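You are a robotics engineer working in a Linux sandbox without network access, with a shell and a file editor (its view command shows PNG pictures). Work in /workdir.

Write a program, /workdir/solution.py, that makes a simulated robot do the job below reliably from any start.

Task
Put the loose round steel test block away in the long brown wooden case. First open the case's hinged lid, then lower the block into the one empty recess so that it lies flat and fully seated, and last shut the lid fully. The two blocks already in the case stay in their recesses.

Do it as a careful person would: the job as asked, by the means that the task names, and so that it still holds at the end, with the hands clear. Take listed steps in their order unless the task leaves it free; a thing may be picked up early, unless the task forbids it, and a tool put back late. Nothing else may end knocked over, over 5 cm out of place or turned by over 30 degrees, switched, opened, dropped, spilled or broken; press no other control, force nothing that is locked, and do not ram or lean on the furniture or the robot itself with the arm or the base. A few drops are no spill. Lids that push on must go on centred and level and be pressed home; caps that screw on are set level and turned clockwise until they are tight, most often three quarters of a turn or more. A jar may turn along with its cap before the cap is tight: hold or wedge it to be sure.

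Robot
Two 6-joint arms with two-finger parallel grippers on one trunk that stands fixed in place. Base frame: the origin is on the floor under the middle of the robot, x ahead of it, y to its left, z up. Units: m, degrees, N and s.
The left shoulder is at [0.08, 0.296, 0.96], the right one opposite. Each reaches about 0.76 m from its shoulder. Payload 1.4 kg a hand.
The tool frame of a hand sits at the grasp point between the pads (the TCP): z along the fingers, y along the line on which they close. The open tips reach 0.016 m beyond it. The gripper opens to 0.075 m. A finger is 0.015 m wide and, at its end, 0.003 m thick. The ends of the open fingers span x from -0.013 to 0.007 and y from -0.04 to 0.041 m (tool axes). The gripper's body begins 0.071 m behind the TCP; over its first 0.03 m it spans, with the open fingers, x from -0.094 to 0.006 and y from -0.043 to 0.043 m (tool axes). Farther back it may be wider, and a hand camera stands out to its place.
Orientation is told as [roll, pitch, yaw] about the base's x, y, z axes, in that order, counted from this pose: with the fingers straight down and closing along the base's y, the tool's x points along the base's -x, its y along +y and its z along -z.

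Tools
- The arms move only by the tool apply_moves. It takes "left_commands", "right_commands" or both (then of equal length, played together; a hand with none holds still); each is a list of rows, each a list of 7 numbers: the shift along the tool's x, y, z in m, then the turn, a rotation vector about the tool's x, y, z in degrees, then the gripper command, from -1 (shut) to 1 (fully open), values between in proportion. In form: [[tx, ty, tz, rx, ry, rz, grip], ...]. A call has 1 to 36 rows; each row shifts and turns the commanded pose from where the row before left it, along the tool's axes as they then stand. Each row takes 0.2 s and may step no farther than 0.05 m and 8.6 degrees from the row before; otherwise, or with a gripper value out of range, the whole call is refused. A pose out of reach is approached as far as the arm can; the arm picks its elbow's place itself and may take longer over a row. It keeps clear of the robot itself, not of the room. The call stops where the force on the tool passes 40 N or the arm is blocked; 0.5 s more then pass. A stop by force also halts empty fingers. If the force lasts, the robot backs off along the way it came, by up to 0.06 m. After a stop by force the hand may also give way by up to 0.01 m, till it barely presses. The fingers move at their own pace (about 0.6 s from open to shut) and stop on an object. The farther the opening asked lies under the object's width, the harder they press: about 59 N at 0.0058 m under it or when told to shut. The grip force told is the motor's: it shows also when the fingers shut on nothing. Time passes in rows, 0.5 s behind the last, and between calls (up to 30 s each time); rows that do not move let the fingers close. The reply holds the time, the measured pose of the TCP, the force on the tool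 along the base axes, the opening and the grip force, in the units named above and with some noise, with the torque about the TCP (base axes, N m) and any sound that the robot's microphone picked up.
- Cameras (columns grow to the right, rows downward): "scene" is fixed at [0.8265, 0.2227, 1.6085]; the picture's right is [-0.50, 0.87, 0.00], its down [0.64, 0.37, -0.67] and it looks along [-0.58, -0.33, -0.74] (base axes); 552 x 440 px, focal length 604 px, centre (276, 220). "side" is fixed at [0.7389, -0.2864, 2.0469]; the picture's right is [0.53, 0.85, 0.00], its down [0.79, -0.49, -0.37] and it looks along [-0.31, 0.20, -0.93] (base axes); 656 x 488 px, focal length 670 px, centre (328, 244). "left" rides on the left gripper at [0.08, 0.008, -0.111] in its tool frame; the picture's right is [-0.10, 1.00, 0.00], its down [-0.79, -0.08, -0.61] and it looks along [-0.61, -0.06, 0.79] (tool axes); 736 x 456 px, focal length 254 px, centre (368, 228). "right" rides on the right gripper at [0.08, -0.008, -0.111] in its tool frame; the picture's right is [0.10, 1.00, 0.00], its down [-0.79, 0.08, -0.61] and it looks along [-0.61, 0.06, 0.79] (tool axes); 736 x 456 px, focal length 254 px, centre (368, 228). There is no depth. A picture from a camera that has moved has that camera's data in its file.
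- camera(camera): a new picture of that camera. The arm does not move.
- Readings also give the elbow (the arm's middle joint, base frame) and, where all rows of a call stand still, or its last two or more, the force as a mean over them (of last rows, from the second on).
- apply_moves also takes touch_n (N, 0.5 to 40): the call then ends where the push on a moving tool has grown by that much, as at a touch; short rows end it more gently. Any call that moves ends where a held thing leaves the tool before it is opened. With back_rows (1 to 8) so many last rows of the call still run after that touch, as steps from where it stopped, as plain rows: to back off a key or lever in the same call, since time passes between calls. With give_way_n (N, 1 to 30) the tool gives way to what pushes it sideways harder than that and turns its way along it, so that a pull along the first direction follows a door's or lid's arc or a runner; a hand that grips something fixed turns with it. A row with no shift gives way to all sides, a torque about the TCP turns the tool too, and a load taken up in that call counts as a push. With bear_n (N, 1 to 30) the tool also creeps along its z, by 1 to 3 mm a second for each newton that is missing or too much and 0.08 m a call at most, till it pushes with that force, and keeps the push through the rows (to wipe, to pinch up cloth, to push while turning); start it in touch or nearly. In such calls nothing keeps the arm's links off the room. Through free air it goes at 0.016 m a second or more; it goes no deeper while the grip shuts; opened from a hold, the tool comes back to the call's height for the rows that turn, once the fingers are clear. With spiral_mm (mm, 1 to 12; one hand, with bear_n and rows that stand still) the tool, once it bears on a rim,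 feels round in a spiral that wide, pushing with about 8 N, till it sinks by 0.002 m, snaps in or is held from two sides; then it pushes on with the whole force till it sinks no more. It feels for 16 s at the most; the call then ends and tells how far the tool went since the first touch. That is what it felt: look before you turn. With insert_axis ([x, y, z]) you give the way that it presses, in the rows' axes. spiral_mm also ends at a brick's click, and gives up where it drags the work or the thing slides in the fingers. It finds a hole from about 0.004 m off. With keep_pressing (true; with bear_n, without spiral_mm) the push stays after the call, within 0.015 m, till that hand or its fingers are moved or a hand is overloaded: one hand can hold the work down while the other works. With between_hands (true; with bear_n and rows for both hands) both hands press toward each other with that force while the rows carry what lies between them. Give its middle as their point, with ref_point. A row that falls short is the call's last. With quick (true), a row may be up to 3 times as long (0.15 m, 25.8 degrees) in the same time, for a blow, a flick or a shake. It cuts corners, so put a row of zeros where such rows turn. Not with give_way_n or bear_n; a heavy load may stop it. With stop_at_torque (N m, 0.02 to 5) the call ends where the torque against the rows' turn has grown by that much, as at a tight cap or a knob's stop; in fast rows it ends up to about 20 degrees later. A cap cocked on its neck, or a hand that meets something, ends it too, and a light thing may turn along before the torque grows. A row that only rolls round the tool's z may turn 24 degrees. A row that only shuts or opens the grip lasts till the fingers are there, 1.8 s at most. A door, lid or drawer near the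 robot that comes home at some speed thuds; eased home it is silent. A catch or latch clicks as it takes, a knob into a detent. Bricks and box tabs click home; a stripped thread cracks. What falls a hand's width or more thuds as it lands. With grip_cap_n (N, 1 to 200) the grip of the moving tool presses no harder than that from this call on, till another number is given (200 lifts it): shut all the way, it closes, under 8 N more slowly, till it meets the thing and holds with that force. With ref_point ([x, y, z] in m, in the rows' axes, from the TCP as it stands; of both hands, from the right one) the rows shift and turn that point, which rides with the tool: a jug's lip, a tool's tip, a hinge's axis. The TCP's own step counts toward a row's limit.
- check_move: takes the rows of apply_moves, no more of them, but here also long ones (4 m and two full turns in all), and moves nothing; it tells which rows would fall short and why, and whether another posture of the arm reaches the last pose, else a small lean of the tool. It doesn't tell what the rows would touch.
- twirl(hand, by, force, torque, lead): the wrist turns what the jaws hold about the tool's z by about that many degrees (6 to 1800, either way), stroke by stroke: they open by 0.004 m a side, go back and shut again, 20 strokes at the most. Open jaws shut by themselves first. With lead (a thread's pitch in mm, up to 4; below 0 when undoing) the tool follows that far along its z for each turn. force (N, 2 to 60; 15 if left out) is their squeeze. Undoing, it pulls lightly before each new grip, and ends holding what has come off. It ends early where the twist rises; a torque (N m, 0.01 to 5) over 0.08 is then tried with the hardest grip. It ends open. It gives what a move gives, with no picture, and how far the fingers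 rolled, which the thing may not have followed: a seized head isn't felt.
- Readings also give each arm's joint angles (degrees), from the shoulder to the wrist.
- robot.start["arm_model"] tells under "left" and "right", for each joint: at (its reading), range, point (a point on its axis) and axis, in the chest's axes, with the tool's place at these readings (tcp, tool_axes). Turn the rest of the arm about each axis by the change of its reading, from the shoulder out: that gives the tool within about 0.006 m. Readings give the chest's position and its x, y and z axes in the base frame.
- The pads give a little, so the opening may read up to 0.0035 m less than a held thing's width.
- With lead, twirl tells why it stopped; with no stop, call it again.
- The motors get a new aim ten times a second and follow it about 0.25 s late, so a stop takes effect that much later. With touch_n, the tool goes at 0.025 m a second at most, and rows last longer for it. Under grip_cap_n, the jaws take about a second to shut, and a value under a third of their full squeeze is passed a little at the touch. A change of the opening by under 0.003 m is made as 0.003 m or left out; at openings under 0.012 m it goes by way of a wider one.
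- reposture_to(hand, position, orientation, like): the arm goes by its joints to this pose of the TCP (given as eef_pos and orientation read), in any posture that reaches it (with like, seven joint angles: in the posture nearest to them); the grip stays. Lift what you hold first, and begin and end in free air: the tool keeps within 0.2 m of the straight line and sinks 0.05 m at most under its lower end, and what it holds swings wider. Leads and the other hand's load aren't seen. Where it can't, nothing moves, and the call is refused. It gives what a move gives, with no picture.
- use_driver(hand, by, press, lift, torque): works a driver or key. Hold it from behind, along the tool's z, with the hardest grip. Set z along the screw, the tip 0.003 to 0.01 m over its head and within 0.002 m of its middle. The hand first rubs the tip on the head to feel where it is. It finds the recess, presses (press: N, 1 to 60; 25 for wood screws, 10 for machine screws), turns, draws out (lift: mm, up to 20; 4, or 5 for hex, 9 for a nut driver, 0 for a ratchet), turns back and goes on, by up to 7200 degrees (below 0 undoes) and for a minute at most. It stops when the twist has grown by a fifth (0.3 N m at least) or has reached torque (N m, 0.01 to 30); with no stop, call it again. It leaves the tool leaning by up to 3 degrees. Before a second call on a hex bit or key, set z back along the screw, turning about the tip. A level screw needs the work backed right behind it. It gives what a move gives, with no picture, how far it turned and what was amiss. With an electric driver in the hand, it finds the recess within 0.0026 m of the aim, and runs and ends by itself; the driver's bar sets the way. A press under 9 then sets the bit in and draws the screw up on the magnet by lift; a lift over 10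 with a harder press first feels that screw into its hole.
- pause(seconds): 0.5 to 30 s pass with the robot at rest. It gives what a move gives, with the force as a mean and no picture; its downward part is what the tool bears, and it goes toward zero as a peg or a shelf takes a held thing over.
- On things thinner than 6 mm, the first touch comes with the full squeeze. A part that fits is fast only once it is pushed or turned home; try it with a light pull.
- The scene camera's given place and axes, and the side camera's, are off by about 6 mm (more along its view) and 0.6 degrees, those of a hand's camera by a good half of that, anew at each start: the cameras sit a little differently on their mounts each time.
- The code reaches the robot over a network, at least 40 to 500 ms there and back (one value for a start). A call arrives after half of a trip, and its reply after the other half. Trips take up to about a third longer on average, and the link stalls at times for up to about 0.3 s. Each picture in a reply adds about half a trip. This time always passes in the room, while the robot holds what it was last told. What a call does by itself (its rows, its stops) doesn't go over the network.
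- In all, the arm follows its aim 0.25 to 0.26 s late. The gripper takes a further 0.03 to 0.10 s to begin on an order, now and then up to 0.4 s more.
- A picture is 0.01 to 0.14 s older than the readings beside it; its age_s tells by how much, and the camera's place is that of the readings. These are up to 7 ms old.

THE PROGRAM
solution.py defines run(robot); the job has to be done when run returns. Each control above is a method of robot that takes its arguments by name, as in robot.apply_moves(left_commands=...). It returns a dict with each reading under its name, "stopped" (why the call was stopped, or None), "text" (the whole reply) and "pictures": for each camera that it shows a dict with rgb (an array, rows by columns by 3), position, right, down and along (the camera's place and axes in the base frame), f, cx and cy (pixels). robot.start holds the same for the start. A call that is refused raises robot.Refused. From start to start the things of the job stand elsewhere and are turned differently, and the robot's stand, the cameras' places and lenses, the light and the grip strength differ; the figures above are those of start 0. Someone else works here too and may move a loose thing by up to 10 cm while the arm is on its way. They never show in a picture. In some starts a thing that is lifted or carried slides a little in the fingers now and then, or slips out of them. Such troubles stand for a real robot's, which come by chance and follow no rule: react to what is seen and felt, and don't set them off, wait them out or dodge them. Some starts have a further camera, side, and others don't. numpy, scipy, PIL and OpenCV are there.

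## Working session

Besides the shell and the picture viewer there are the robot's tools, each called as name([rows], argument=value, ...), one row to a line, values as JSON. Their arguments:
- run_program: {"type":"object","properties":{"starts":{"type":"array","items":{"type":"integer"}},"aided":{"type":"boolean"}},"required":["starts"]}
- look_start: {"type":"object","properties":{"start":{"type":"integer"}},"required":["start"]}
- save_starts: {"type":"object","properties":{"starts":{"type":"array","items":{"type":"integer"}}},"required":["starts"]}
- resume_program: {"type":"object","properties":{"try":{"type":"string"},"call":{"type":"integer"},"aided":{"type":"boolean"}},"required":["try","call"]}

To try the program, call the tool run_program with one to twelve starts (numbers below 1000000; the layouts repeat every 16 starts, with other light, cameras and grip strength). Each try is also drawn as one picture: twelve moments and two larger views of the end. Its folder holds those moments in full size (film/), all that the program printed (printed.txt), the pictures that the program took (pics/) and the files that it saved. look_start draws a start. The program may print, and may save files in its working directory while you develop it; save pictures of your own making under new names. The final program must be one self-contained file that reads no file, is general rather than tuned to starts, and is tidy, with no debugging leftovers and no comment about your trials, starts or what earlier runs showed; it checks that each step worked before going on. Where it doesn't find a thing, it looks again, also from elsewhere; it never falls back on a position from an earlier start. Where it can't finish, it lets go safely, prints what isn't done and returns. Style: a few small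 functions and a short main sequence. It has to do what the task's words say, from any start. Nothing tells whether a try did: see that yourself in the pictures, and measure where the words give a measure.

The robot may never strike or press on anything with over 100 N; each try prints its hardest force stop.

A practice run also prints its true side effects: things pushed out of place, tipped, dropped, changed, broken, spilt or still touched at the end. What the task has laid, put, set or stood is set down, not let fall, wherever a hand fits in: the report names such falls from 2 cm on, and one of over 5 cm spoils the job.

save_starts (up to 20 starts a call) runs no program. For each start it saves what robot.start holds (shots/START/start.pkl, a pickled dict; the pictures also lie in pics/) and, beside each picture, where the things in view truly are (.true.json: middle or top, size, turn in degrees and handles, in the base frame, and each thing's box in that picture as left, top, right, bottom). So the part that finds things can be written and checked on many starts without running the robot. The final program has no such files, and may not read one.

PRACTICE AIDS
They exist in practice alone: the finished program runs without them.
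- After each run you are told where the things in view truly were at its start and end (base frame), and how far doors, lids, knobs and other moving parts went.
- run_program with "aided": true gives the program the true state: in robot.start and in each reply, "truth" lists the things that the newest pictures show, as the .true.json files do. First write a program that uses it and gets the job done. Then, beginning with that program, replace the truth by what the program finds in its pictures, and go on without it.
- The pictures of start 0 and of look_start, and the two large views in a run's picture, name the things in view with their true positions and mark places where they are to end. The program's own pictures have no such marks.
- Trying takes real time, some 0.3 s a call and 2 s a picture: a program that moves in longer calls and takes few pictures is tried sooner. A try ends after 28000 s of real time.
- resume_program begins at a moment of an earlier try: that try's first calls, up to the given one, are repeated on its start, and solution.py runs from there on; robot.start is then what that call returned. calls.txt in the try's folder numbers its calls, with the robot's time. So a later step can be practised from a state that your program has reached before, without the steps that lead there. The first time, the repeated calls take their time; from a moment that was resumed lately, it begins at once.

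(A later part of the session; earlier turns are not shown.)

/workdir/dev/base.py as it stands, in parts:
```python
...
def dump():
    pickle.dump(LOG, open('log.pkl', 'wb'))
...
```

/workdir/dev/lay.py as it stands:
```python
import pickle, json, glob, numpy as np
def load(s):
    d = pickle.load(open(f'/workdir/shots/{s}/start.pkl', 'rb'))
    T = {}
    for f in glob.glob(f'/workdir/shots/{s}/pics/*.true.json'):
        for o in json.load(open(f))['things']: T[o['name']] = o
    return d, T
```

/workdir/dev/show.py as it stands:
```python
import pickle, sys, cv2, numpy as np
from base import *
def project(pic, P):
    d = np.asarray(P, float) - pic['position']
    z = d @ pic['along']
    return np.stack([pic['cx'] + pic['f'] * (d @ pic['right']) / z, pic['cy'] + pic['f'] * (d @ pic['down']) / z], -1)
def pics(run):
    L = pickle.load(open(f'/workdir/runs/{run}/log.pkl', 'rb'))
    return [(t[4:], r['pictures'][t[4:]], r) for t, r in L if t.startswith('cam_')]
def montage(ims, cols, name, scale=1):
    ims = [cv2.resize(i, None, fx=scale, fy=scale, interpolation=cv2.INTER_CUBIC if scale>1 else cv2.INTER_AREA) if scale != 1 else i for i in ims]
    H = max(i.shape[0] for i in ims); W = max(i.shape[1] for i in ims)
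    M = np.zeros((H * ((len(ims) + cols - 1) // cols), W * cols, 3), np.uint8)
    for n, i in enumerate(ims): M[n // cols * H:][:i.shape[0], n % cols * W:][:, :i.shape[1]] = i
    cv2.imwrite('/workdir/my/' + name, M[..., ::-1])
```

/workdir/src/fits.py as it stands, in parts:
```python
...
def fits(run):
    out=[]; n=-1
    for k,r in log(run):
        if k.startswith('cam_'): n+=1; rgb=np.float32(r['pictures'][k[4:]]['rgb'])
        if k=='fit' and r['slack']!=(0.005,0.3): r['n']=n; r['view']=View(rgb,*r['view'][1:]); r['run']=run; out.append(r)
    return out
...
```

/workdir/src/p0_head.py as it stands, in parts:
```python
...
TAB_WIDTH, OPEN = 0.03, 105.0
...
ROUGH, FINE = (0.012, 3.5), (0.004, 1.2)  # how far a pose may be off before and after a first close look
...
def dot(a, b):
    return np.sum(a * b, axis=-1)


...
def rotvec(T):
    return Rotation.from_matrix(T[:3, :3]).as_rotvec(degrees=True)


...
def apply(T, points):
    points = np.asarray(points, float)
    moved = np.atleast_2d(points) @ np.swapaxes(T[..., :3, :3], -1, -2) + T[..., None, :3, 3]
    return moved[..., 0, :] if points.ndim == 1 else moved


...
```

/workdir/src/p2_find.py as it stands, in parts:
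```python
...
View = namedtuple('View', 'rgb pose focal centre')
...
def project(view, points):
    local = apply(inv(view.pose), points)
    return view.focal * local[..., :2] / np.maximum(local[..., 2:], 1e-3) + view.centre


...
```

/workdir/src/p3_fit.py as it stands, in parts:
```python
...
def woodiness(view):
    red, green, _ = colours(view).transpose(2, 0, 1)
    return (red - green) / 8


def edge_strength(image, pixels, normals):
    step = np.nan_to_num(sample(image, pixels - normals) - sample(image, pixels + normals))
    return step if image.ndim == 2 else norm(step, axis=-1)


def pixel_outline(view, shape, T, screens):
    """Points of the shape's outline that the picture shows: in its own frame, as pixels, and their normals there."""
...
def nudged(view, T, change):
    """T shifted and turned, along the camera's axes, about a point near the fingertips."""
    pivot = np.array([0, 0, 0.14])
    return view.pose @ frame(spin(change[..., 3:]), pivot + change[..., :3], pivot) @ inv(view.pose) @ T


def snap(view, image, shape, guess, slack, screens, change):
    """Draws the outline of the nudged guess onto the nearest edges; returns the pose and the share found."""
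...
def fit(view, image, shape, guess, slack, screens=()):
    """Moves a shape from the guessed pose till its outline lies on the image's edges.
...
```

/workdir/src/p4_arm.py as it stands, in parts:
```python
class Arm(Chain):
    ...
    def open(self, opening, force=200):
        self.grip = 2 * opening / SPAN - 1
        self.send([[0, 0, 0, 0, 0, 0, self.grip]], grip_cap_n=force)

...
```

```bash
cd /workdir/src; cat p5_plan.py p6_job.py dbg.py
```

```text
# ---------------------------------------------------------------- planning

def plan_route(arm, goal, boxes):
    """Poses from here to the goal and their ease: the joints' straight way, bowed by random trials."""
    line = arm.pose(np.linspace(arm.joints(arm.tool()), arm.joints(goal), 25))
    waves = np.sin(np.pi * np.outer(np.linspace(0, 1, 25), [1, 2, 3])) / [1, 2, 3]
    random, bow = np.random.default_rng(0), np.zeros((1, 3, 3))
    for size in np.geomspace(0.1, 0.005, 16):
        bows = np.r_[bow, bow + random.normal(0, size, (24, 3, 3))]
        routes = frame(at=waves @ bows) @ line
        ease = arm.ease(routes, boxes, passing=True)
        best = (np.exp(-4 * ease).mean(1) + 0.3 * norm(bows, axis=(1, 2))).argmin()
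        bow = bows[best, None]
    return routes[best], ease[best]


def pinch(angle, gap, flip, tilt, skew):
    """Poses in the case's frame that hold the lid's tab by its ends, or stand `gap` above; and how well they hold it.

    The tab turns between the very tips of the fingers, whose corners have to clear the lid's front."""
    lid, attack = lid_frame(angle), np.radians(tilt + angle)
    R = spin(np.expand_dims(skew, -1) * lid[..., :3, 1]) @ turn(x=tilt) @ turn(z=90 + flip) @ DOWN
    inward = np.einsum('...ij,...i', R, lid[..., :3, 1])
    out = np.minimum(TAB[1], LID[0, 1] - 0.001 - (inward @ (FINGERTIP - TIP).T).max(-1))
    stagger = TAB_WIDTH / 2 * np.sin(np.radians(np.abs(skew)))
    at = apply(lid, vector(0, out, TAB[2] - stagger * np.cos(attack))[..., None, :])[..., 0, :]
    hold = np.minimum(2 - np.abs(stagger * np.sin(attack)) / 0.004, (out + 0.064) / 0.004)
    return frame(R, at + vector(0, -0.6 * np.minimum(gap, NEAR), gap), TIP), np.where(gap > 0, 2, hold)


def plan_swing(bench, arm, end):
    """The roomiest stations (arguments of `pinch`) for swinging the lid to that angle, with their cost and ease."""
    case, boxes = bench.case, bench.boxes(arm)
    angles, gaps = np.pad(np.linspace(bench.angle, end, 12), 2, 'edge'), np.r_[HOVER, NEAR, np.zeros(12), NEAR, HOVER]
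    styles = grid([0, 180], np.arange(-90, 91, 5), np.arange(-30, 31, 6))
    T, hold = pinch(angles, gaps, *styles.T[..., None])
    ease = np.minimum(hold, arm.ease(case @ T, boxes + [(case, BASE), (case @ lid_frame(angles), LID)], 0.045))
    twist = np.interp(styles[:, 1:2] + angles, [0, 50, 140, 155, 185], [0.2, 0, 0, 0.06, 0.5]) + np.abs(styles) @ [[1e-4], [0], [1 / 150]]
    costs = np.exp(np.where(gaps == HOVER, 1, 0) - 3 * ease) + 1000 * (ease < 0.1) + twist * (gaps == 0)
    change = np.abs(styles[:, None] - styles)
    jumps = change ** 2 @ [0, 2e-4, 6e-4] + 1e6 * (change > [0, 15, 6]).any(-1)
    total, routes = costs[:, 0], np.arange(len(styles))[:, None]
    for cost in costs.T[1:]:
        before = (total + jumps).argmin(1)
        total, routes = (total + jumps).min(1) + cost, np.c_[routes[before], np.arange(len(styles))]
    route = routes[total.argmin()]
    return total.min() + 2 * arm.mishaps, np.c_[angles, gaps, styles[route]], ease[route, np.arange(len(route))].min()


def arc(stations):
    """Poses that carry the tab through the stations: to just short of the open lid's stop, or slowly right home."""
    angles = stations[:, 0]
    if angles[-1]:
        steps = np.r_[angles[0] + 4:90:4.5, 90:100]
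    else:
        steps = np.r_[angles[0] - 4:14:-4.5, min(angles[0], 14):4:-1, 4:-4:-0.4]
    return pinch(steps, *(np.interp(steps, np.sort(angles), column[np.argsort(angles)]) for column in stations.T[1:]))[0]


def raised(T, height):
    return frame(at=height * UP) @ T


def best_grasps(bench, arm, feet, angle):
    """For each tilt of the hand and each place where the block may stand: the roomiest grasp and its ease."""
    tilts, headings = np.array([0, 10, 20, 30, 35, 40, 45, 50])[:, None, None], np.arange(0, 360, 10)
    height = 0.0015 + 0.01 * np.sin(np.radians(tilts + 45))
    T = frame(turn(y=-tilts, z=headings) @ DOWN, feet[:, None] + height[..., None] * UP, PAD)
    boxes = bench.boxes(arm, angle)
    tips = apply(inv(bench.case) @ T, PAD + grid([-0.007, 0.007], [-0.039, 0.039], [0]))
    gaps = [norm((tips - recess)[..., :2], axis=-1) - RADIUS for recess in bench.taken()]
    gap = np.min([np.abs(box_distance(np.eye(4), WALLS, tips)) - 0.003, *gaps], axis=(0, -1))
    ease = np.min([arm.ease(T, boxes, 0.07), arm.ease(raised(T, LIFT), boxes), 0.2 + gap / 0.008], axis=0)
    best = ease.argmax(2)[..., None]
    return np.take_along_axis(T, best[..., None, None], 2)[:, :, 0], np.minimum(ease.max(2), 1) - tilts[..., 0] / 500


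Carry = namedtuple('Carry', 'ease arm pick place goal')


def plan_carries(bench, foot, goals, angle):
    """For each goal, the roomiest way to carry the block there from `foot`, level, with the lid at that angle."""
    options = []
    for arm in bench.arms:
        for T, ease in zip(*best_grasps(bench, arm, np.r_[[foot], goals], angle)):
            options.append([Carry(min(ease[0], ease[i]) - 0.1 * arm.mishaps, arm, T[0], T[i], goal) for i, goal in enumerate(goals, 1)])
    return [max(ways, key=lambda way: way.ease) for ways in zip(*options)]


def plan_carry(bench, angle):
    """The block's next trip, with the lid at that angle: into the recess, or to a free spot from which that is easier."""
    foot, recess = bench.block[:3, 3], apply(bench.case, bench.recess)
    ways = plan_carries(bench, foot, [recess], OPEN) if angle else []
    if not ways or ways[0].ease < 0.5:
        spots = bench.spots(0.04, 0.06)
        spots = spots[(box_distance(bench.case, BASE, spots) > 0.07) & (norm(spots - foot, axis=1) > 0.04)]
        spots = spots[np.argsort(norm(spots - foot, axis=1))[:48:2]]
        for there, onward in zip(plan_carries(bench, foot, spots, angle), plan_carries(bench, recess, spots, OPEN)):
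            ways.append(there._replace(ease=min(there.ease, onward.ease) - 0.1 - 0.5 * norm(there.goal - foot)))
    return max(ways, key=lambda way: way.ease)


# ---------------------------------------------------------------- the job

class Bench:
    """The robot's arms and what is known of the things in front of them."""

    def __init__(self, robot):
        self.robot, self.arms = robot, [Arm(robot, side) for side in ('right', 'left')]
        self.tester = self.case = self.angle = self.block = None
        self.recess, self.seated, self.tries, self.misses = RECESSES[0], False, 0, []

    def boxes(self, arm, angle=None):
        """What the arm has to keep off; with the lid's angle, the case too."""
        boxes = [(self.tester, box) for box in TESTER] + [(np.eye(4), box) for box in TRUNK]
        boxes += [(frame(at=other.home[:3, 3]), PARKED) for other in self.arms if other is not arm]
        return boxes if angle is None else boxes + [(self.case, BASE), (self.case @ lid_frame(angle), LID)]

    def taken(self):
        return RECESSES[(RECESSES != self.recess).any(1)]

    def spots(self, step, margin):
        """Places on the free part of the bench, at least `margin` from its edges and the tester."""
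        return apply(self.tester, grid(np.arange(margin - 0.19, 0.25, step), np.arange(margin - 0.65, -margin, step), [BENCH]))


def travel(bench, arm, goal):
    """Takes the hand to the goal by a free way."""
    route, ease = plan_route(arm, goal, bench.boxes(arm, bench.angle))
    if ease.min() < min(ease[0], ease[-1], ROOMY) - 0.25:
        arm.mishaps += 1
        raise Trouble(f'no free way for the {arm.side} arm')
    arm.drive(arm.joints_for(route[1:]), 0.03)
    arm.check_at(goal, 0.04)


def set_down(arm):
    """Lowers the block till it sinks no more, and lets go."""
    start, heights = arm.tool(), [np.inf] * 4 + [0.0]
    while heights[-5] - heights[-1] > 0.004:
        arm.drive(arm.joints_for(raised(start, heights[-1] - 0.005)[None]), 0.003)
        heights.append((arm.tool() - start)[2, 3])
    arm.open(RELEASE)


def withdraw(bench):
    """Lets go, lifts the hands clear and parks them."""
    for arm in bench.arms:
        if arm.holds_block():
            set_down(arm)
        if arm.grip < 0:
            arm.open(0.05)
        if norm((arm.read - arm.home)[:3, 3]) > 0.06:
            arm.move(raised(arm.tool(), np.clip(BENCH + 0.08 - arm.tool()[2, 3], 0, HOVER)), within=0.009)
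            arm.drive(arm.joints_for(plan_route(arm, arm.home, bench.boxes(arm, bench.angle))[0][1:]), 0.03)
        arm.forget()


def draw_in(arm):
    """Parks an arm before the bench is known: first toward its shoulder, then round."""
    now, home = arm.joints(arm.read), arm.joints(arm.home)
    arm.sweep(np.r_[now[0], home[1:5], now[5]])
    arm.sweep(home)


def look_from(bench, place):
    goal = frame(turn(y=-20) @ DOWN, place)
    arm = max(bench.arms, key=lambda arm: arm.ease(goal, bench.boxes(arm)))
    travel(bench, arm, goal)
    view = arm.look()
    withdraw(bench)
    return view


def locate(bench, views):
    """Finds the case and the loose block in the views; returns the poorer of their ratings."""
    case, angle, case_score, views = find_case(views)
    if case_score < 0.4:
        return 0.0
    if angle == 0 and bench.case is not None and case[:3, 1] @ bench.case[:3, 1] < 0:
        case = case @ ABOUT
    bench.case = case
    if bench.angle is None or abs(bench.angle - angle) > OPEN / 2:
        bench.angle = angle
    if bench.seated:
        return case_score + 0.15
    feet = bench.spots(0.002, 0.005)
    feet[box_distance(case, BASE, feet) < 0.01] += bench.recess * UP
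    doubt = 1.0 * (norm(feet[:, None] - apply(case, bench.taken()), axis=-1).min(1) < 0.03)
    for miss in bench.misses:
        doubt += 0.08 * (norm(feet - miss, axis=1) < 0.02)
    bench.block, block_score = find_block(views, feet, doubt)
    if block_score < 0.45:
        bench.block = None
    return min(case_score + 0.15, block_score)


def survey(bench):
    """Looks over the bench with the fixed cameras, and with the hands' cameras where a doubt is left."""
    names = [name for name in bench.robot.start['pictures'] if name not in ('left', 'right')]
    views = [view_of(bench.robot.camera(camera=name)['pictures'][name]) for name in names]
    if bench.tester is None:
        bench.tester, score = find_tester(views, [arm.look() for arm in bench.arms])
    score = locate(bench, views)
    for place in VANTAGES:
        if score < 0.72:
            views.append(look_from(bench, place))
            score = locate(bench, views)
    if score == 0:
        raise Trouble('the case is not to be seen')


def sight_case(bench, arm, slack, angles=()):
    """Corrects the arm by the case's outline in its camera. Given some angles, it picks the lid's from them."""
    view, fits = arm.look(), []
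    for angle in angles or [bench.angle]:
        seen, share = fit(view, woodiness(view), partial(case_outline, angle), bench.case, slack, arm.screens())
        fits.append((share + 0.06 * (angle in (0, OPEN)), angle, seen))
    share, angle, seen = max(fits, key=lambda item: item[0])
    if share < 0.55:
        raise Trouble('the case does not show as expected')
    bench.angle = angle
    arm.correct(bench.case, seen)
    return view._replace(pose=bench.case @ inv(seen) @ view.pose)


def sight_block(view, arm, guess, slack, least):
    seen, share = fit(view, np.log(colours(view)) / 0.1, block_outline, guess, slack, arm.screens())
    if share < least:
        raise Trouble('the block does not show as expected')
    return seen


def inspect(bench, arm):
    """Measures where the block lies in the case, and whether it is seated."""
    view, recess = sight_case(bench, arm, ROUGH), apply(bench.case, bench.recess)
    eye = view.pose[:3, 3] - THICK * UP
    foot = apply(sight_block(view, arm, bench.block, (0.006, 2), 0.5), THICK * UP) - THICK * UP
    if foot[2] < bench.block[2, 3] + 0.004:
        foot = eye + (foot - eye) * (bench.block[2, 3] - eye[2]) / (foot - eye)[2]
    bench.block, bench.seated = frame(at=foot), norm(foot - recess) < min(0.004 + 0.001 * bench.tries, 0.008)
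    note('seated', bench.seated, (foot - recess) @ bench.case[:3, :3] * 1000); neighbours(bench, arm, view)


def swing_lid(bench, end):
    """Pinches the lid's tab by its ends, carries it round to that angle and looks where the lid has come to rest."""
    _, stations, ease, arm = min(((*plan_swing(bench, arm, end), arm) for arm in bench.arms), key=lambda plan: plan[0])
    if ease < -0.2:
        raise Trouble("no arm can work the lid's tab")
    arm.open(0.05)
    travel(bench, arm, bench.case @ pinch(*stations[0])[0])
    for station, slack in zip(stations[[1, 2, 2]], (ROUGH, FINE, FINE)):
        view = sight_case(bench, arm, slack)
        arm.move(bench.case @ pinch(*station)[0], within=0.001)
    arm.open(0, force=14)
    if abs(arm.width - TAB_WIDTH) > 0.005:
        if not bench.angle and brass(view, bench.case, ON_TAB) < brass(view, bench.case, ON_TAB + [0.04, 0, 0]) + 0.03:
            bench.case = bench.case @ ABOUT
        raise Trouble("the fingers missed the lid's tab")
    try:
        arm.drive(arm.joints_for(bench.case @ arc(stations[2:-2])), 0.012)
    finally:
        arm.open(0.045)
        sight_case(bench, arm, FINE, RESTS); note('lid', bench.angle)
    for station in stations[-2:]:
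        arm.move(bench.case @ pinch(*station)[0], within=0.01)
    if bench.angle and not end:
        bench.seated = False


def pick_up(bench, arm, grasp):
    """Closes in on the block by sight, grips it by its rim and lifts it; a block that is seated is left as it is."""
    arm.open(SPAN)
    travel(bench, arm, raised(grasp, HOVER))
    guess = bench.block
    bench.misses.append(guess[:3, 3])
    if box_distance(bench.case, BASE, guess[:3, 3]) < RADIUS:
        inspect(bench, arm)
        if bench.seated:
            return
        grasp = bench.block @ inv(guess) @ grasp
        arm.move(raised(grasp, 0.025))
        sight_case(bench, arm, FINE)
    else:
        arm.correct(guess, sight_block(arm.look(), arm, guess, ROUGH, max(0.9 - 0.1 * len(bench.misses), 0.6)))
        arm.move(raised(grasp, 0.025))
        arm.correct(guess, sight_block(arm.look(), arm, guess, FINE, 0.6))
    arm.move(grasp)
    arm.check_at(grasp, 0.005)
    arm.open(0)
    if not arm.holds_block():
        raise Trouble('the fingers missed the block')
    bench.misses.clear()
    arm.move(raised(grasp, LIFT), within=0.01)


def carry_block(bench, way):
    """Carries the block as planned; one that is put into the recess is checked there."""
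    arm, to_recess = way.arm, box_distance(bench.case, BASE, way.goal) < 0
    pick_up(bench, arm, way.pick)
    if bench.seated:
        return
    try:
        travel(bench, arm, raised(way.place, LIFT))
        for height, slack in ((0.018, ROUGH), (0.002, FINE)) if to_recess else ():
            sight_case(bench, arm, slack)
            arm.move(raised(way.place, height), within=0.001)
    except Trouble:
        if arm.holds_block():
            travel(bench, arm, raised(way.pick, LIFT))
        raise
    if to_recess:
        arm.open(RELEASE)
    else:
        set_down(arm)
    arm.move(raised(way.place, HOVER), within=0.02)
    if to_recess:
        bench.block, bench.tries = frame(at=way.goal), bench.tries + 1
        inspect(bench, arm)


def advance(bench):
    """Takes the next step that the state of the case and the block calls for."""
    if bench.seated:
        return swing_lid(bench, 0)
    if 0 < bench.angle < OPEN:
        return swing_lid(bench, OPEN)
    if bench.block is None and bench.angle:
        raise Trouble('the block is not to be seen')
    way = None if bench.block is None else plan_carry(bench, OPEN)
    if way and way.ease < 0.15 and box_distance(bench.case, BASE, bench.block[:3, 3]) > RADIUS:
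        clear_of_lid = plan_carry(bench, 0)
        if clear_of_lid.ease > way.ease + 0.1:
            return swing_lid(bench, 0) if bench.angle else carry_block(bench, clear_of_lid)
    if not bench.angle:
        return swing_lid(bench, OPEN)
    if way.ease < -0.1:
        raise Trouble('no arm can take the block')
    return carry_block(bench, way)


def run(robot):
    bench = Bench(robot)
    for arm in bench.arms:
        draw_in(arm)
    for _ in range(12):
        try:
            withdraw(bench)
            survey(bench)
            if bench.seated and not bench.angle:
                return
            advance(bench)
        except Trouble as trouble:
            print(trouble); note('TROUBLE', trouble)
    withdraw(bench)
    print('Not done')


import pickle
LOG = []
NOSIDE = False
class Spy:
    def __init__(self, robot):
        self._r = robot; self.start = robot.start; self.Refused = robot.Refused; self.last = robot.start
        if NOSIDE: self.start['pictures'].pop('side', None)
        LOG.append(('start', robot.start))
    def __getattr__(self, name):
        def call(**k):
            r = getattr(self._r, name)(**k)
            if name == 'camera':
                r['reading'] = self.last; LOG.append(('cam_' + k['camera'], r))
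            else:
                self.last = r; r['args'] = k; LOG.append((name, r))
                extra = [l for l in r['text'].split('\n') if not l.startswith(('time', 'left_', 'right_', 'chest')) and 'joints allow' not in l]
                if extra or r['stopped']: note('   !!', r['time'], r['stopped'], extra)
            return r
        return call
def note(*a):
    LOG.append(('note', ' '.join(str(x) for x in a)))
_fit = fit
def fit(view, image, shape, guess, slack, screens=()):
    T, share = _fit(view, image, shape, guess, slack, screens)
    if len(screens):
        eye = apply(inv(T), view.pose[:3, 3]); E = shape(eye, [apply(inv(T), p) for p in screens])
        p = apply(view.pose, [0, -0.01, 0.15])
        LOG.append(('fit', dict(kind='case' if image.ndim == 2 else 'block', share=share, n=len(E), ang=getattr(shape, 'args', [None])[0], px=project(view, apply(T, E[:, 0])) if len(E) else np.zeros((0, 2)),
                    d=(apply(T @ inv(guess), p) - p) * 1000 if image.ndim == 2 else (T - guess)[:3, 3] * 1000, r=rotvec(T @ inv(guess)), T=T, guess=guess, view=tuple(view._replace(rgb=None)), screens=screens, slack=slack)))
    return T, share
def _wrap(name, show):
    f = globals()[name]
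    def g(*a, **k):
        r = f(*a, **k); note(name, *show(a, r)); return r
    globals()[name] = g
def _xy(T): return np.r_[T[:2, 3] * 1000, rotvec(T)[2]].round(1)
_wrap('find_tester', lambda a, r: (_xy(r[0]), round(float(r[1]), 2)))
_wrap('find_case', lambda a, r: (_xy(r[0]), r[1], round(float(r[2]), 2)))
_wrap('brass', lambda a, r: (len(a[2]), round(float(r), 2)))
_wrap('find_block', lambda a, r: (_xy(r[0]), round(float(r[1]), 2)))
_wrap('plan_route', lambda a, r: (a[0].side, np.round([r[1][0], r[1].min(), r[1][-1]], 2)))
_wrap('plan_carry', lambda a, r: (r.arm.side, round(r.ease, 2), r.goal * 1000, 'tilt', round(np.degrees(np.arccos(-r.pick[2, 2])))))
_wrap('plan_swing', lambda a, r: (a[1].side, round(r[0], 2), round(r[2], 2)))
def neighbours(bench, arm, view):
    out = []
    for rec in bench.taken():
        g = frame(at=apply(bench.case, rec)); T, s = _fit(view, np.log(colours(view)) / 0.1, block_outline, g, (0.005, 1), arm.screens())
        eye = view.pose[:3, 3] - THICK * UP; foot = apply(T, THICK * UP) - THICK * UP
        foot = eye + (foot - eye) * (g[2, 3] - eye[2]) / (foot - eye)[2]
        out.append(f'{norm(foot - g[:3, 3]) * 1000:.0f}' + '?' * int(s < 0.65))
    note('nb', *out)
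_move, _open = Arm.move, Arm.open
def move(self, goal, *a, **k):
    n = len(LOG); _move(self, goal, *a, **k)
    note('  move', len(LOG) - n, 'err', (apply(self.tool(), PAD) - apply(goal, PAD)) * 1000, rotvec(self.tool() @ inv(goal)), 'F', self.robot.last[self.side + '_ft_force'])
def open_(self, *a, **k):
    _open(self, *a, **k); note('  grip', self.width, self.robot.last[self.side + '_grasp_force'])
Arm.move, Arm.open = move, open_
_run = run
def run(robot):
    np.set_printoptions(suppress=True, precision=1, linewidth=200)
    spy = Spy(robot)
    try: _run(spy)
    finally:
        print('t', spy.last['time']); pickle.dump(LOG, open('log.pkl', 'wb'))
```

```bash
cd /workdir/src; cat brief.py rep.py fits.py common.py data.py t_conv0.py; ls /workdir/runs /workdir/my | head -120
```

```text
import sys,re,glob; from rep import *
for run in sorted(glob.glob(f'/workdir/runs/{sys.argv[1]}_start*'),key=lambda p:int(p.split('start')[1])):
    out=[]; n=-1; best={}; L=log(run.split('/')[-1]); carry=None
    for k,r in L:
        if k.startswith('cam_'): n+=1
        if k=='fit': best[n,r['kind']]=max(best.get((n,r['kind']),0),r['share'])
    n=-1
    for k,r in L:
        if k.startswith('cam_'): n+=1
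        if k=='fit' and r['share']==best[n,r['kind']] and r['share']<(0.62 if r['kind']=='case' else 0.75): out.append(f"#{n}{r['kind'][0]}{r['share']:.2f}")
        if k!='note': continue
        if r.startswith('seated'): out.append(f'#{n} '+re.sub(r'\s+',' ',r[7:]).replace(' 0. ]',']'))
        elif r.startswith('nb'): out[-1]+=' '+r
        elif r.startswith('lid') and r[4:] not in ('0.0','105.0'): out.append(r)
        elif r.startswith('TROUBLE'): out.append(f'#{n} T:'+('LEFT' if 'left the tool' in r else r[8:34]))
        elif r.startswith('plan_carry'):
            w=r.split(); c=f'{w[1][0]}{w[2]}t{w[-1]}'+(' relay' if '800.' in r.split(']')[0][-6:] else '')
            if (c!=carry and (float(w[2])<0.7 or 'relay' in c)) or carry is None: out.append(c)
            carry=c
        elif r.startswith('plan_swing') and 'S' in sys.argv: out.append(r[11:])
        elif r.startswith('find_block') and float(r.split()[-1])<0.72: out.append('blk'+r.split()[-1])
        elif '!!' in r: out+= [f'#{n}{w}' for w in ('stretched','leant','force') if w in r]+['~']*('thud' in r)
    s=int(run.split('start')[1]); print(f'{s}({s%16}):',' | '.join(out))
import sys,glob,pickle,cv2,numpy as np
from collections import namedtuple
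sys.path.insert(0,'/workdir/dev')
from show import montage
View = namedtuple('View', 'rgb pose focal centre')
class U(pickle.Unpickler):
    def find_class(s,m,n): return View if n=='View' else super().find_class(m,n)
def log(run):
    run=sorted(glob.glob(f'/workdir/runs/*{run}'))[-1]
    return U(open(run+'/log.pkl','rb')).load()
if __name__=='__main__':
  np.set_printoptions(suppress=True,precision=1,linewidth=200)
  L=log(sys.argv[1]); ims=[]; n=0; quiet='q' in sys.argv[2:]
  best={}; m=-1
  for k,r in L:
    m+=k.startswith('cam_')
    if k=='fit': best[m,r['kind']]=max(best.get((m,r['kind']),0),r['share'])
  for k,r in L:
    if k=='note' and not (quiet and r.startswith('  move')): print(r)
    elif k.startswith('cam_'): ims.append(r['pictures'][k[4:]]['rgb'].copy()); cv2.putText(ims[-1],str(len(ims)-1),(5,30),0,1,(255,255,0),2)
    elif k=='fit' and ims and r['share']==best[len(ims)-1,r['kind']]:
        print(f" fit#{len(ims)-1} {r['kind']} {r['share']:.2f} n{r['n']} a{r.get('ang')}",r['d'],r['r'])
        for p in r['px']:
            if np.abs(p).max()<5000: cv2.circle(ims[-1],tuple(np.int32(p+.5)),1,(255,0,0) if r['kind']=='case' else (0,0,255),-1)
  sel=[int(a) for a in sys.argv[2:] if a.isdigit()]
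  montage([ims[i] for i in sel] if sel else ims,min(len(sel),3) if sel else 5,'rep.png',(1 if len(sel)<7 else .66) if sel else 0.5)
exec(open('common.py').read())
from rep import log
def fits(run):
    out=[]; n=-1
    for k,r in log(run):
        if k.startswith('cam_'): n+=1; rgb=np.float32(r['pictures'][k[4:]]['rgb'])
        if k=='fit' and r['slack']!=(0.005,0.3): r['n']=n; r['view']=View(rgb,*r['view'][1:]); r['run']=run; out.append(r)
    return out
def crop(r,T,txt,k=3):
    px=pixel_outline(r['view'],block_outline,T,r['screens'])[1]
    c=np.int32(px.mean(0)); x0,y0=max(c[0]-75,0),max(c[1]-45,0)
    im=cv2.resize(np.uint8(r['view'].rgb[y0:y0+90,x0:x0+150]),None,fx=k,fy=k,interpolation=cv2.INTER_CUBIC)
    for p in (px-[x0,y0]+.5)*k: cv2.circle(im,tuple(np.int32(p)),1,(0,0,255),-1)
    cv2.putText(im,txt,(5,20),0,.6,(255,255,0),2); return im
import sys, time, glob, pickle; sys.path.insert(0,'/workdir/dev')
for f in sorted(glob.glob('/workdir/src/p[0-9]_*.py')): exec(compile(open(f).read(), f, 'exec'))
from lay import load
from show import montage, pics
np.set_printoptions(suppress=True, linewidth=250, precision=1)
def truth(s):
    d,T=load(s); c=T['test block case']; case=on_bench(*c['centre'][:2],c['yaw']); b=np.r_[T['middle range test block']['centre'][:2],0.8]
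    T0=load(s%16)[1]
    tester=on_bench(*T0['load lever']['pivot'][:2],0,0) if 'load lever' in T0 else on_bench(0.825,0.195,-45,0)
    return d,case,b,tester
def diff(A,B):
    return np.r_[(A[:2,3]-B[:2,3])*1000, rotvec(A@inv(B))[2]]
def readpose(r,side): return frame(turn(*r[side+'_orientation'])@DOWN, np.array(r[side+'_eef_pos']))
def overlay(view,shape,T,screens=(),k=2,col=(255,0,0),im=None):
    if im is None: im=cv2.resize(np.uint8(view.rgb),None,fx=k,fy=k,interpolation=cv2.INTER_CUBIC)
    E=shape(apply(inv(T),view.pose[:3,3]),[apply(inv(T),p) for p in screens])
    for p in (project(view,apply(T,E[:,0]))+0.5)*k:
        if np.abs(p).max()<5000: cv2.circle(im,tuple(np.int32(p)),1,col,-1)
    return im
exec(open('common.py').read())
from rep import log
def surveys(run):
    out=[]
    for k,r in log(run):
        if k=='cam_scene': out.append([view_of(r['pictures']['scene'])])
        if k=='cam_side': out[-1].append(view_of(r['pictures']['side']))
    return out
# best-known poses for logged open-case pictures
exec(open('fits.py').read())
half=int(sys.argv[1]); out=[]
runs=[p.split('/')[-1] for p in sorted(glob.glob('/workdir/runs/020_start*'))][half::2]
for run in runs:
    for r in fits(run):
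        if r['kind']!='case': continue
        v=r['view']; im=woodiness(v)
        s0=snap(v,im,lambda *a:case_outline(*a,0),r['T'],np.repeat(FINE,3),r['screens'],np.zeros(6))[1]
        ang=0 if s0>r['share']-0.03 else OPEN
        T,s=r['T'],r['share']; sh=lambda *a:case_outline(*a,ang); rng=np.random.default_rng(0)
        if s<0.9:
            for i in range(10 if s<0.65 else 1):
                T2,s2=fit(v,im,sh,nudged(v,T,rng.normal(size=6)*np.repeat(ROUGH,3)*(i>0)),ROUGH,r['screens'])
                if s2>s: T,s=T2,s2
        p=apply(v.pose,[0,-0.01,0.15]); d=norm(apply(T@inv(r['T']),p)-p)*1000
        if s<0.7 or d>2.5: print(run,r['n'],ang,round(r['share'],2),round(s,2),round(d,1))
        out.append(dict(run=run,n=r['n'],ang=ang,T=T,s=s,view=(np.uint8(v.rgb),)+tuple(v[1:]),screens=r['screens'],guess=r['guess'],slack=r['slack']))
pickle.dump(out,open(f'/workdir/my/conv{half}.pkl','wb'))
/workdir/my:
a.png
all_left.png
all_right.png
all_scene.png
all_side.png
blk0.npy
blk1.npy
conv0.pkl
conv1.pkl
fit.png
rep.png
tuck.png
zoom.png

/workdir/runs:
002_start1
003_start7
004_start7
005_start7
006_start2
007_start7
008_start1
008_start8
011_start11
011_start3
012_start1
013_start1
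014_start1
015_start1
016_start1
016_start10
016_start2
016_start5
017_start1
017_start7
018_start0
018_start10
018_start13
018_start14
018_start2
018_start3
018_start4
018_start5
018_start7
018_start9
019_start0
019_start10
019_start13
019_start14
019_start2
019_start3
019_start5
019_start7
020_start1
020_start10
020_start11
020_start12
020_start15
020_start4
020_start6
020_start8
020_start9
021_start10
021_start15
021_start18
021_start21
021_start26
021_start29
021_start6
```

```bash
cd /workdir/src; python3 rep.py 021_start29 q 4 5 6 7 20 21 | head -90
```

```text
find_tester [491.3 288.5   0.7] 0.61
brass 19 0.11
brass 19 0.22
brass 19 0.07
brass 19 0.04
find_case [521.7 -81.7  -6.2] 0.0 0.95
find_block [431.3  54.7   0. ] 0.81
plan_carry left 0.53 [443.8  97.9 800. ] tilt 45
plan_swing right 0.22 1.45
plan_swing left 2007.61 -0.35
  grip 0.0499 0.0
plan_route right [0.9 0.9 1.6]
 fit#4 case 0.89 n301 a0.0 [ 1.8 -1.4 -5.4] [-0.3  4.6 -1.3]
 fit#5 case 0.86 n255 a0.0 [ 0.2 -0.2  0.6] [-0.1 -0.1 -0.1]
 fit#6 case 0.80 n204 a0.0 [0.5 0.2 0. ] [ 0.2 -0.1  0.2]
  grip 0.0294 15.3
  grip 0.0445 0.1
 fit#7 case 0.79 n480 a0.0 [-0.9 -8.2 -8.3] [-1.1  0.   0.1]
lid 0.0
plan_route right [1.9 0.9 0.9]
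find_case [528.1 -71.9  -6.7] 105.0 0.95
find_block [453.1  71.    0. ] 0.63
plan_route left [0.9 0.9 1.4]
plan_route left [1.3 0.9 0.9]
find_case [521.9 -81.7  -4.7] 105.0 0.95
find_block [419.3  52.6   0. ] 0.88
plan_carry left 0.62 [403.8  97.4 800. ] tilt 45
  grip 0.0749 0.0
plan_route left [0.9 0.4 0.4]
 fit#11 block 0.57 n96 aNone [19.3 -1.8 27.5] [ 5.9 -0.2 -0.1]
TROUBLE the block does not show as expected
plan_route left [0.5 0.5 0.9]
find_case [528.1 -71.9  -6.7] 105.0 0.95
find_block [510.6 109.7   0. ] 0.78
plan_carry right 0.92 [528.1 -71.9 807. ] tilt 40
  grip 0.0746 0.1
plan_route right [0.9 0.7 0.7]
 fit#14 block 0.86 n96 aNone [ -5.7 -11.7  -2.6] [-0.1  1.7 -0.1]
 fit#15 block 0.84 n96 aNone [ 2.1 -2.2  0.4] [ 0.6 -0.2 -0. ]
  grip 0.0624 59.2
plan_route right [0.5 0.5 1. ]
 fit#16 case 0.79 n355 a105.0 [-0.6  1.8 -3.8] [-0.1  1.8 -1.7]
 fit#17 case 0.77 n323 a105.0 [-1.   2.5  1.2] [-0.1  0.1  0.4]
  grip 0.0723 0.1
 fit#18 case 0.88 n439 a105.0 [-0.4 -1.4 -1.2] [ 0.2  0.1 -0.3]
 fit#18 block 0.92 n96 aNone [-1.5 -2.6  0.4] [ 0.3 -0.3 -0. ]
seated True [-1.1 -2.3  0. ]
nb 1 1
plan_route right [1.1 0.9 0.9]
find_case [528.1 -71.9  -6.7] 105.0 0.83
plan_swing right 0.25 1.27
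plan_swing left 2007.79 -0.35
  grip 0.0506 0.0
plan_route right [0.7 0.7 1.8]
 fit#21 case 0.22 n579 a105.0 [-6.  -4.5  3.6] [-1.9  0.3  0.9]
TROUBLE the case does not show as expected
plan_route right [1.8 0.9 0.9]
find_case [528.1 -71.9  -6.7] 105.0 0.83
plan_swing right 0.25 1.27
plan_swing left 2007.79 -0.35
  grip 0.0506 0.0
plan_route right [0.7 0.7 1.8]
 fit#24 case 0.24 n583 a105.0 [-6.4 -3.4  3.7] [-2.8  0.5  0.8]
TROUBLE the case does not show as expected
plan_route right [1.8 0.9 0.9]
find_case [528.1 -71.9  -6.7] 105.0 0.83
plan_swing right 0.25 1.27
plan_swing left 2007.79 -0.35
  grip 0.0506 0.1
plan_route right [0.7 0.7 1.8]
 fit#27 case 0.28 n583 a105.0 [-5.8 -2.5  3.3] [-4.2  0.8  0.4]
TROUBLE the case does not show as expected
plan_route right [1.8 0.9 0.9]
find_case [528.1 -71.9  -6.7] 105.0 0.83
plan_swing right 0.25 1.27
plan_swing left 2007.79 -0.35
  grip 0.0506 0.1
plan_route right [0.7 0.7 1.8]
 fit#30 case 0.23 n573 a105.0 [-6.2 -3.6  4.1] [-2.2  0.5  1. ]
TROUBLE the case does not show as expected
plan_route right [1.8 0.9 0.9]
find_case [528.1 -71.9  -6.7] 105.0 0.83
plan_swing right 0.25 1.27
plan_swing left 2007.79 -0.35
  grip 0.0506 0.0
plan_route right [0.8 0.8 1.8]
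 fit#33 case 0.30 n589 a105.0 [-7.  -0.3  3.4] [-4.8  0.8  0.4]
TROUBLE the case does not show as expected
plan_route right [1.8 0.9 0.9]
find_case [528.1 -71.9  -6.7] 105.0 0.83
```

View /workdir/my/rep.png

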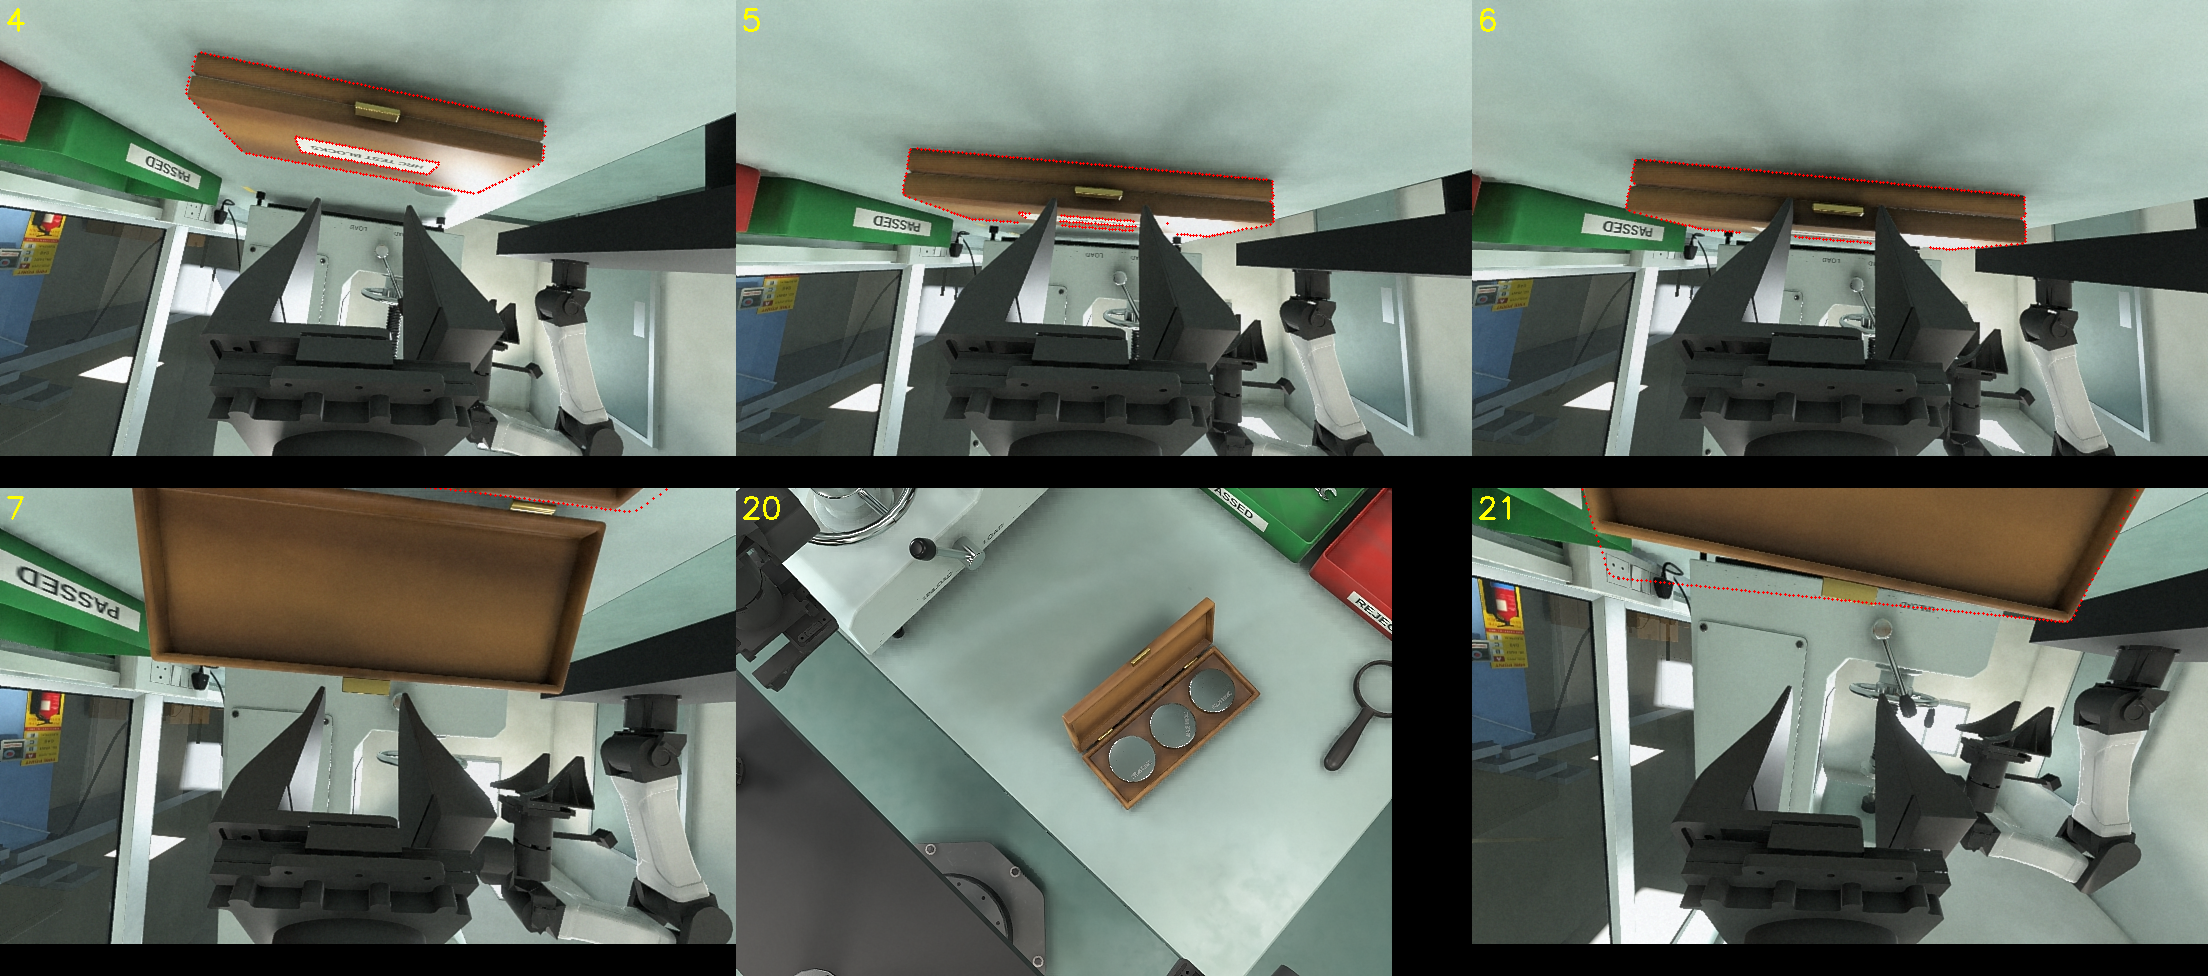

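```bash
cd /workdir/src; cat > t_conv1.py <<'E'
# best-known poses for logged case pictures of one run set
exec(open('fits.py').read())
half=int(sys.argv[2]); out=[]
runs=[p.split('/')[-1] for p in sorted(glob.glob(f'/workdir/runs/{sys.argv[1]}_start*'))][half::2]
for run in runs:
    F=[r for r in fits(run) if r['kind']=='case']; best={}
    for r in F:
        sc=r['share']+0.06*(r['ang'] in (0,OPEN))
        if r['n'] not in best or sc>best[r['n']][0]: best[r['n']]=(sc,r)
    for _,r in best.values():
        if run=='021_start29' and r['n']>27: continue
        ang=r['ang']
        if run=='021_start29' and r['n']==7: ang=OPEN; r=[x for x in F if x['n']==7 and x['ang']==OPEN][0]
        v=r['view']; im=woodiness(v)
        T,s=r['T'],r['share']; sh=partial(case_outline,ang); rng=np.random.default_rng(0)
        if s<0.7:
            for i in range(14):
                T2,s2=fit(v,im,sh,nudged(v,T,rng.normal(size=6)*np.repeat(ROUGH,3)*(i>0)),ROUGH,r['screens'])
                if s2>s: T,s=T2,s2
        p=apply(v.pose,[0,-0.01,0.15]); d=norm(apply(T@inv(r['T']),p)-p)*1000
        if s<0.7 or d>2.5: print(run,r['n'],ang,round(r['share'],2),round(s,2),round(d,1),rotvec(T@inv(r['guess'])))
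        out.append(dict(run=run,n=r['n'],ang=ang,T=T,s=s,view=(np.uint8(v.rgb),)+tuple(v[1:]),screens=r['screens'],guess=r['guess'],slack=r['slack']))
pickle.dump(out,open(f'/workdir/my/conv_{sys.argv[1]}_{half}.pkl','wb'))
E
export OMP_NUM_THREADS=1 OPENBLAS_NUM_THREADS=1; time (python3 t_conv1.py 021 0 & python3 t_conv1.py 021 1; wait)
```

```text
021_start26 17 82.0 0.68 0.71 6.3 [-0.9 -5.   1. ]
021_start21 16 105.0 0.69 0.69 0.0 [ 0. -0.  0.]
021_start29 21 105.0 0.22 0.99 16.7 [-0.8  2.2 -9.3]
021_start29 24 105.0 0.24 0.99 13.5 [-1.   2.9 -7. ]
021_start29 27 105.0 0.28 1.0 12.2 [-0.3  3.5 -4.6]
real	0m25.381s
user	0m30.864s
sys	0m0.340s
```

```bash
cd /workdir/src; cat > t_conv2.py <<'E'
exec(open('common.py').read())
D=sum([pickle.load(open(f,'rb')) for f in sorted(glob.glob('/workdir/my/conv*.pkl'))],[])
D=[d for d in D if d['slack']==ROUGH and d['s']>0.65]
RNG=np.random.default_rng(1)
def fit_new(view, image, shape, guess, slack, screens=(), N=4000, keep=40, kids=40, reaches=(24,14,8,4,2), last=4, wide=1.3):
    points, _, normals = pixel_outline(view, shape, guess, screens)
    if len(points) < 20:
        return guess, 0.0
    some, slack = slice(0, None, len(points) // 80 + 1), np.repeat(slack, 3)
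    changes = RNG.normal(0, wide, (N, 6))
    for reach in reaches:
        pixels = project(view, apply(nudged(view, guess, changes * slack), points[some]))
        support = np.clip(edge_strength(image, pixels, reach * normals[some]), -2, 2).mean(1) - 0.004 * dot(changes, changes)
        best = changes[np.argsort(support)[-keep:]]
        changes = np.r_[best, (best + RNG.normal(0, reach / 60, (kids, keep, 6))).reshape(-1, 6)]
    return max((snap(view, image, shape, guess, slack, screens, change * slack) for change in best[-last:]), key=lambda end: end[1])
def test(f,scale=1.3,reps=1,sub=slice(None)):
    rng=np.random.default_rng(0); bad=[]; t=time.time(); n=0
    for d in D[sub]:
        v=View(np.float32(d['view'][0]),*d['view'][1:]); im=woodiness(v)
        for k in range(reps):
            g=nudged(v,d['T'],rng.normal(size=6)*np.repeat(ROUGH,3)*scale*[.8,.8,.8,1,1,1])
            T,s=f(v,im,partial(case_outline,d['ang']),g,ROUGH,d['screens']); n+=1
            p=apply(v.pose,[0,-0.01,0.15]); e=norm(apply(T@inv(d['T']),p)-p)*1000
            if e>5 or s<d['s']-0.12: bad.append((d['run'][4:]+'#'+str(d['n']),round(float(s),2),round(float(d['s']),2),round(e)))
    print(len(bad),'of',n,'accepted-bad',sum(b[1]>0.5 and b[3]>8 for b in bad),f'{(time.time()-t)/n:.2f}s'); return bad
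if __name__=='__main__':
    for a in sys.argv[1:]:
        print(a); b=test(eval(a),reps=2); print(b[:12])
E
export OMP_NUM_THREADS=1 OPENBLAS_NUM_THREADS=1; time (python3 t_conv2.py fit > o1.txt & python3 t_conv2.py fit_new >o2.txt; wait); cat o1.txt o2.txt
```

```text
fit
61 of 156 accepted-bad 20 0.38s
[('start1#11', 0.69, 0.82, 2), ('start1#16', 0.16, 0.65, 28), ('start1#16', 0.64, 0.65, 14), ('start11#13', 0.52, 0.79, 16), ('start11#16', 0.22, 0.81, 41), ('start11#16', 0.25, 0.81, 14), ('start15#13', 0.68, 0.88, 1), ('start15#20', 0.72, 0.94, 1), ('start15#23', 0.84, 0.99, 14), ('start15#23', 0.34, 0.99, 21), ('start6#14', 0.67, 0.83, 7), ('start6#16', 0.7, 0.85, 0)]
fit_new
29 of 156 accepted-bad 10 0.18s
[('start1#16', 0.42, 0.65, 4), ('start1#16', 0.5, 0.65, 11), ('start11#16', 0.8, 0.81, 7), ('start15#23', 0.88, 0.99, 15), ('start6#16', 0.73, 0.85, 0), ('start6#26', 0.71, 0.91, 1), ('start6#26', 0.71, 0.91, 1), ('start6#40', 0.97, 0.99, 7), ('start6#40', 0.99, 0.99, 5), ('start9#11', 0.44, 0.99, 18), ('start9#16', 0.75, 0.97, 18), ('start10#31', 0.59, 0.72, 7)]
real	0m59.372s
user	1m26.377s
sys	0m1.084s
```

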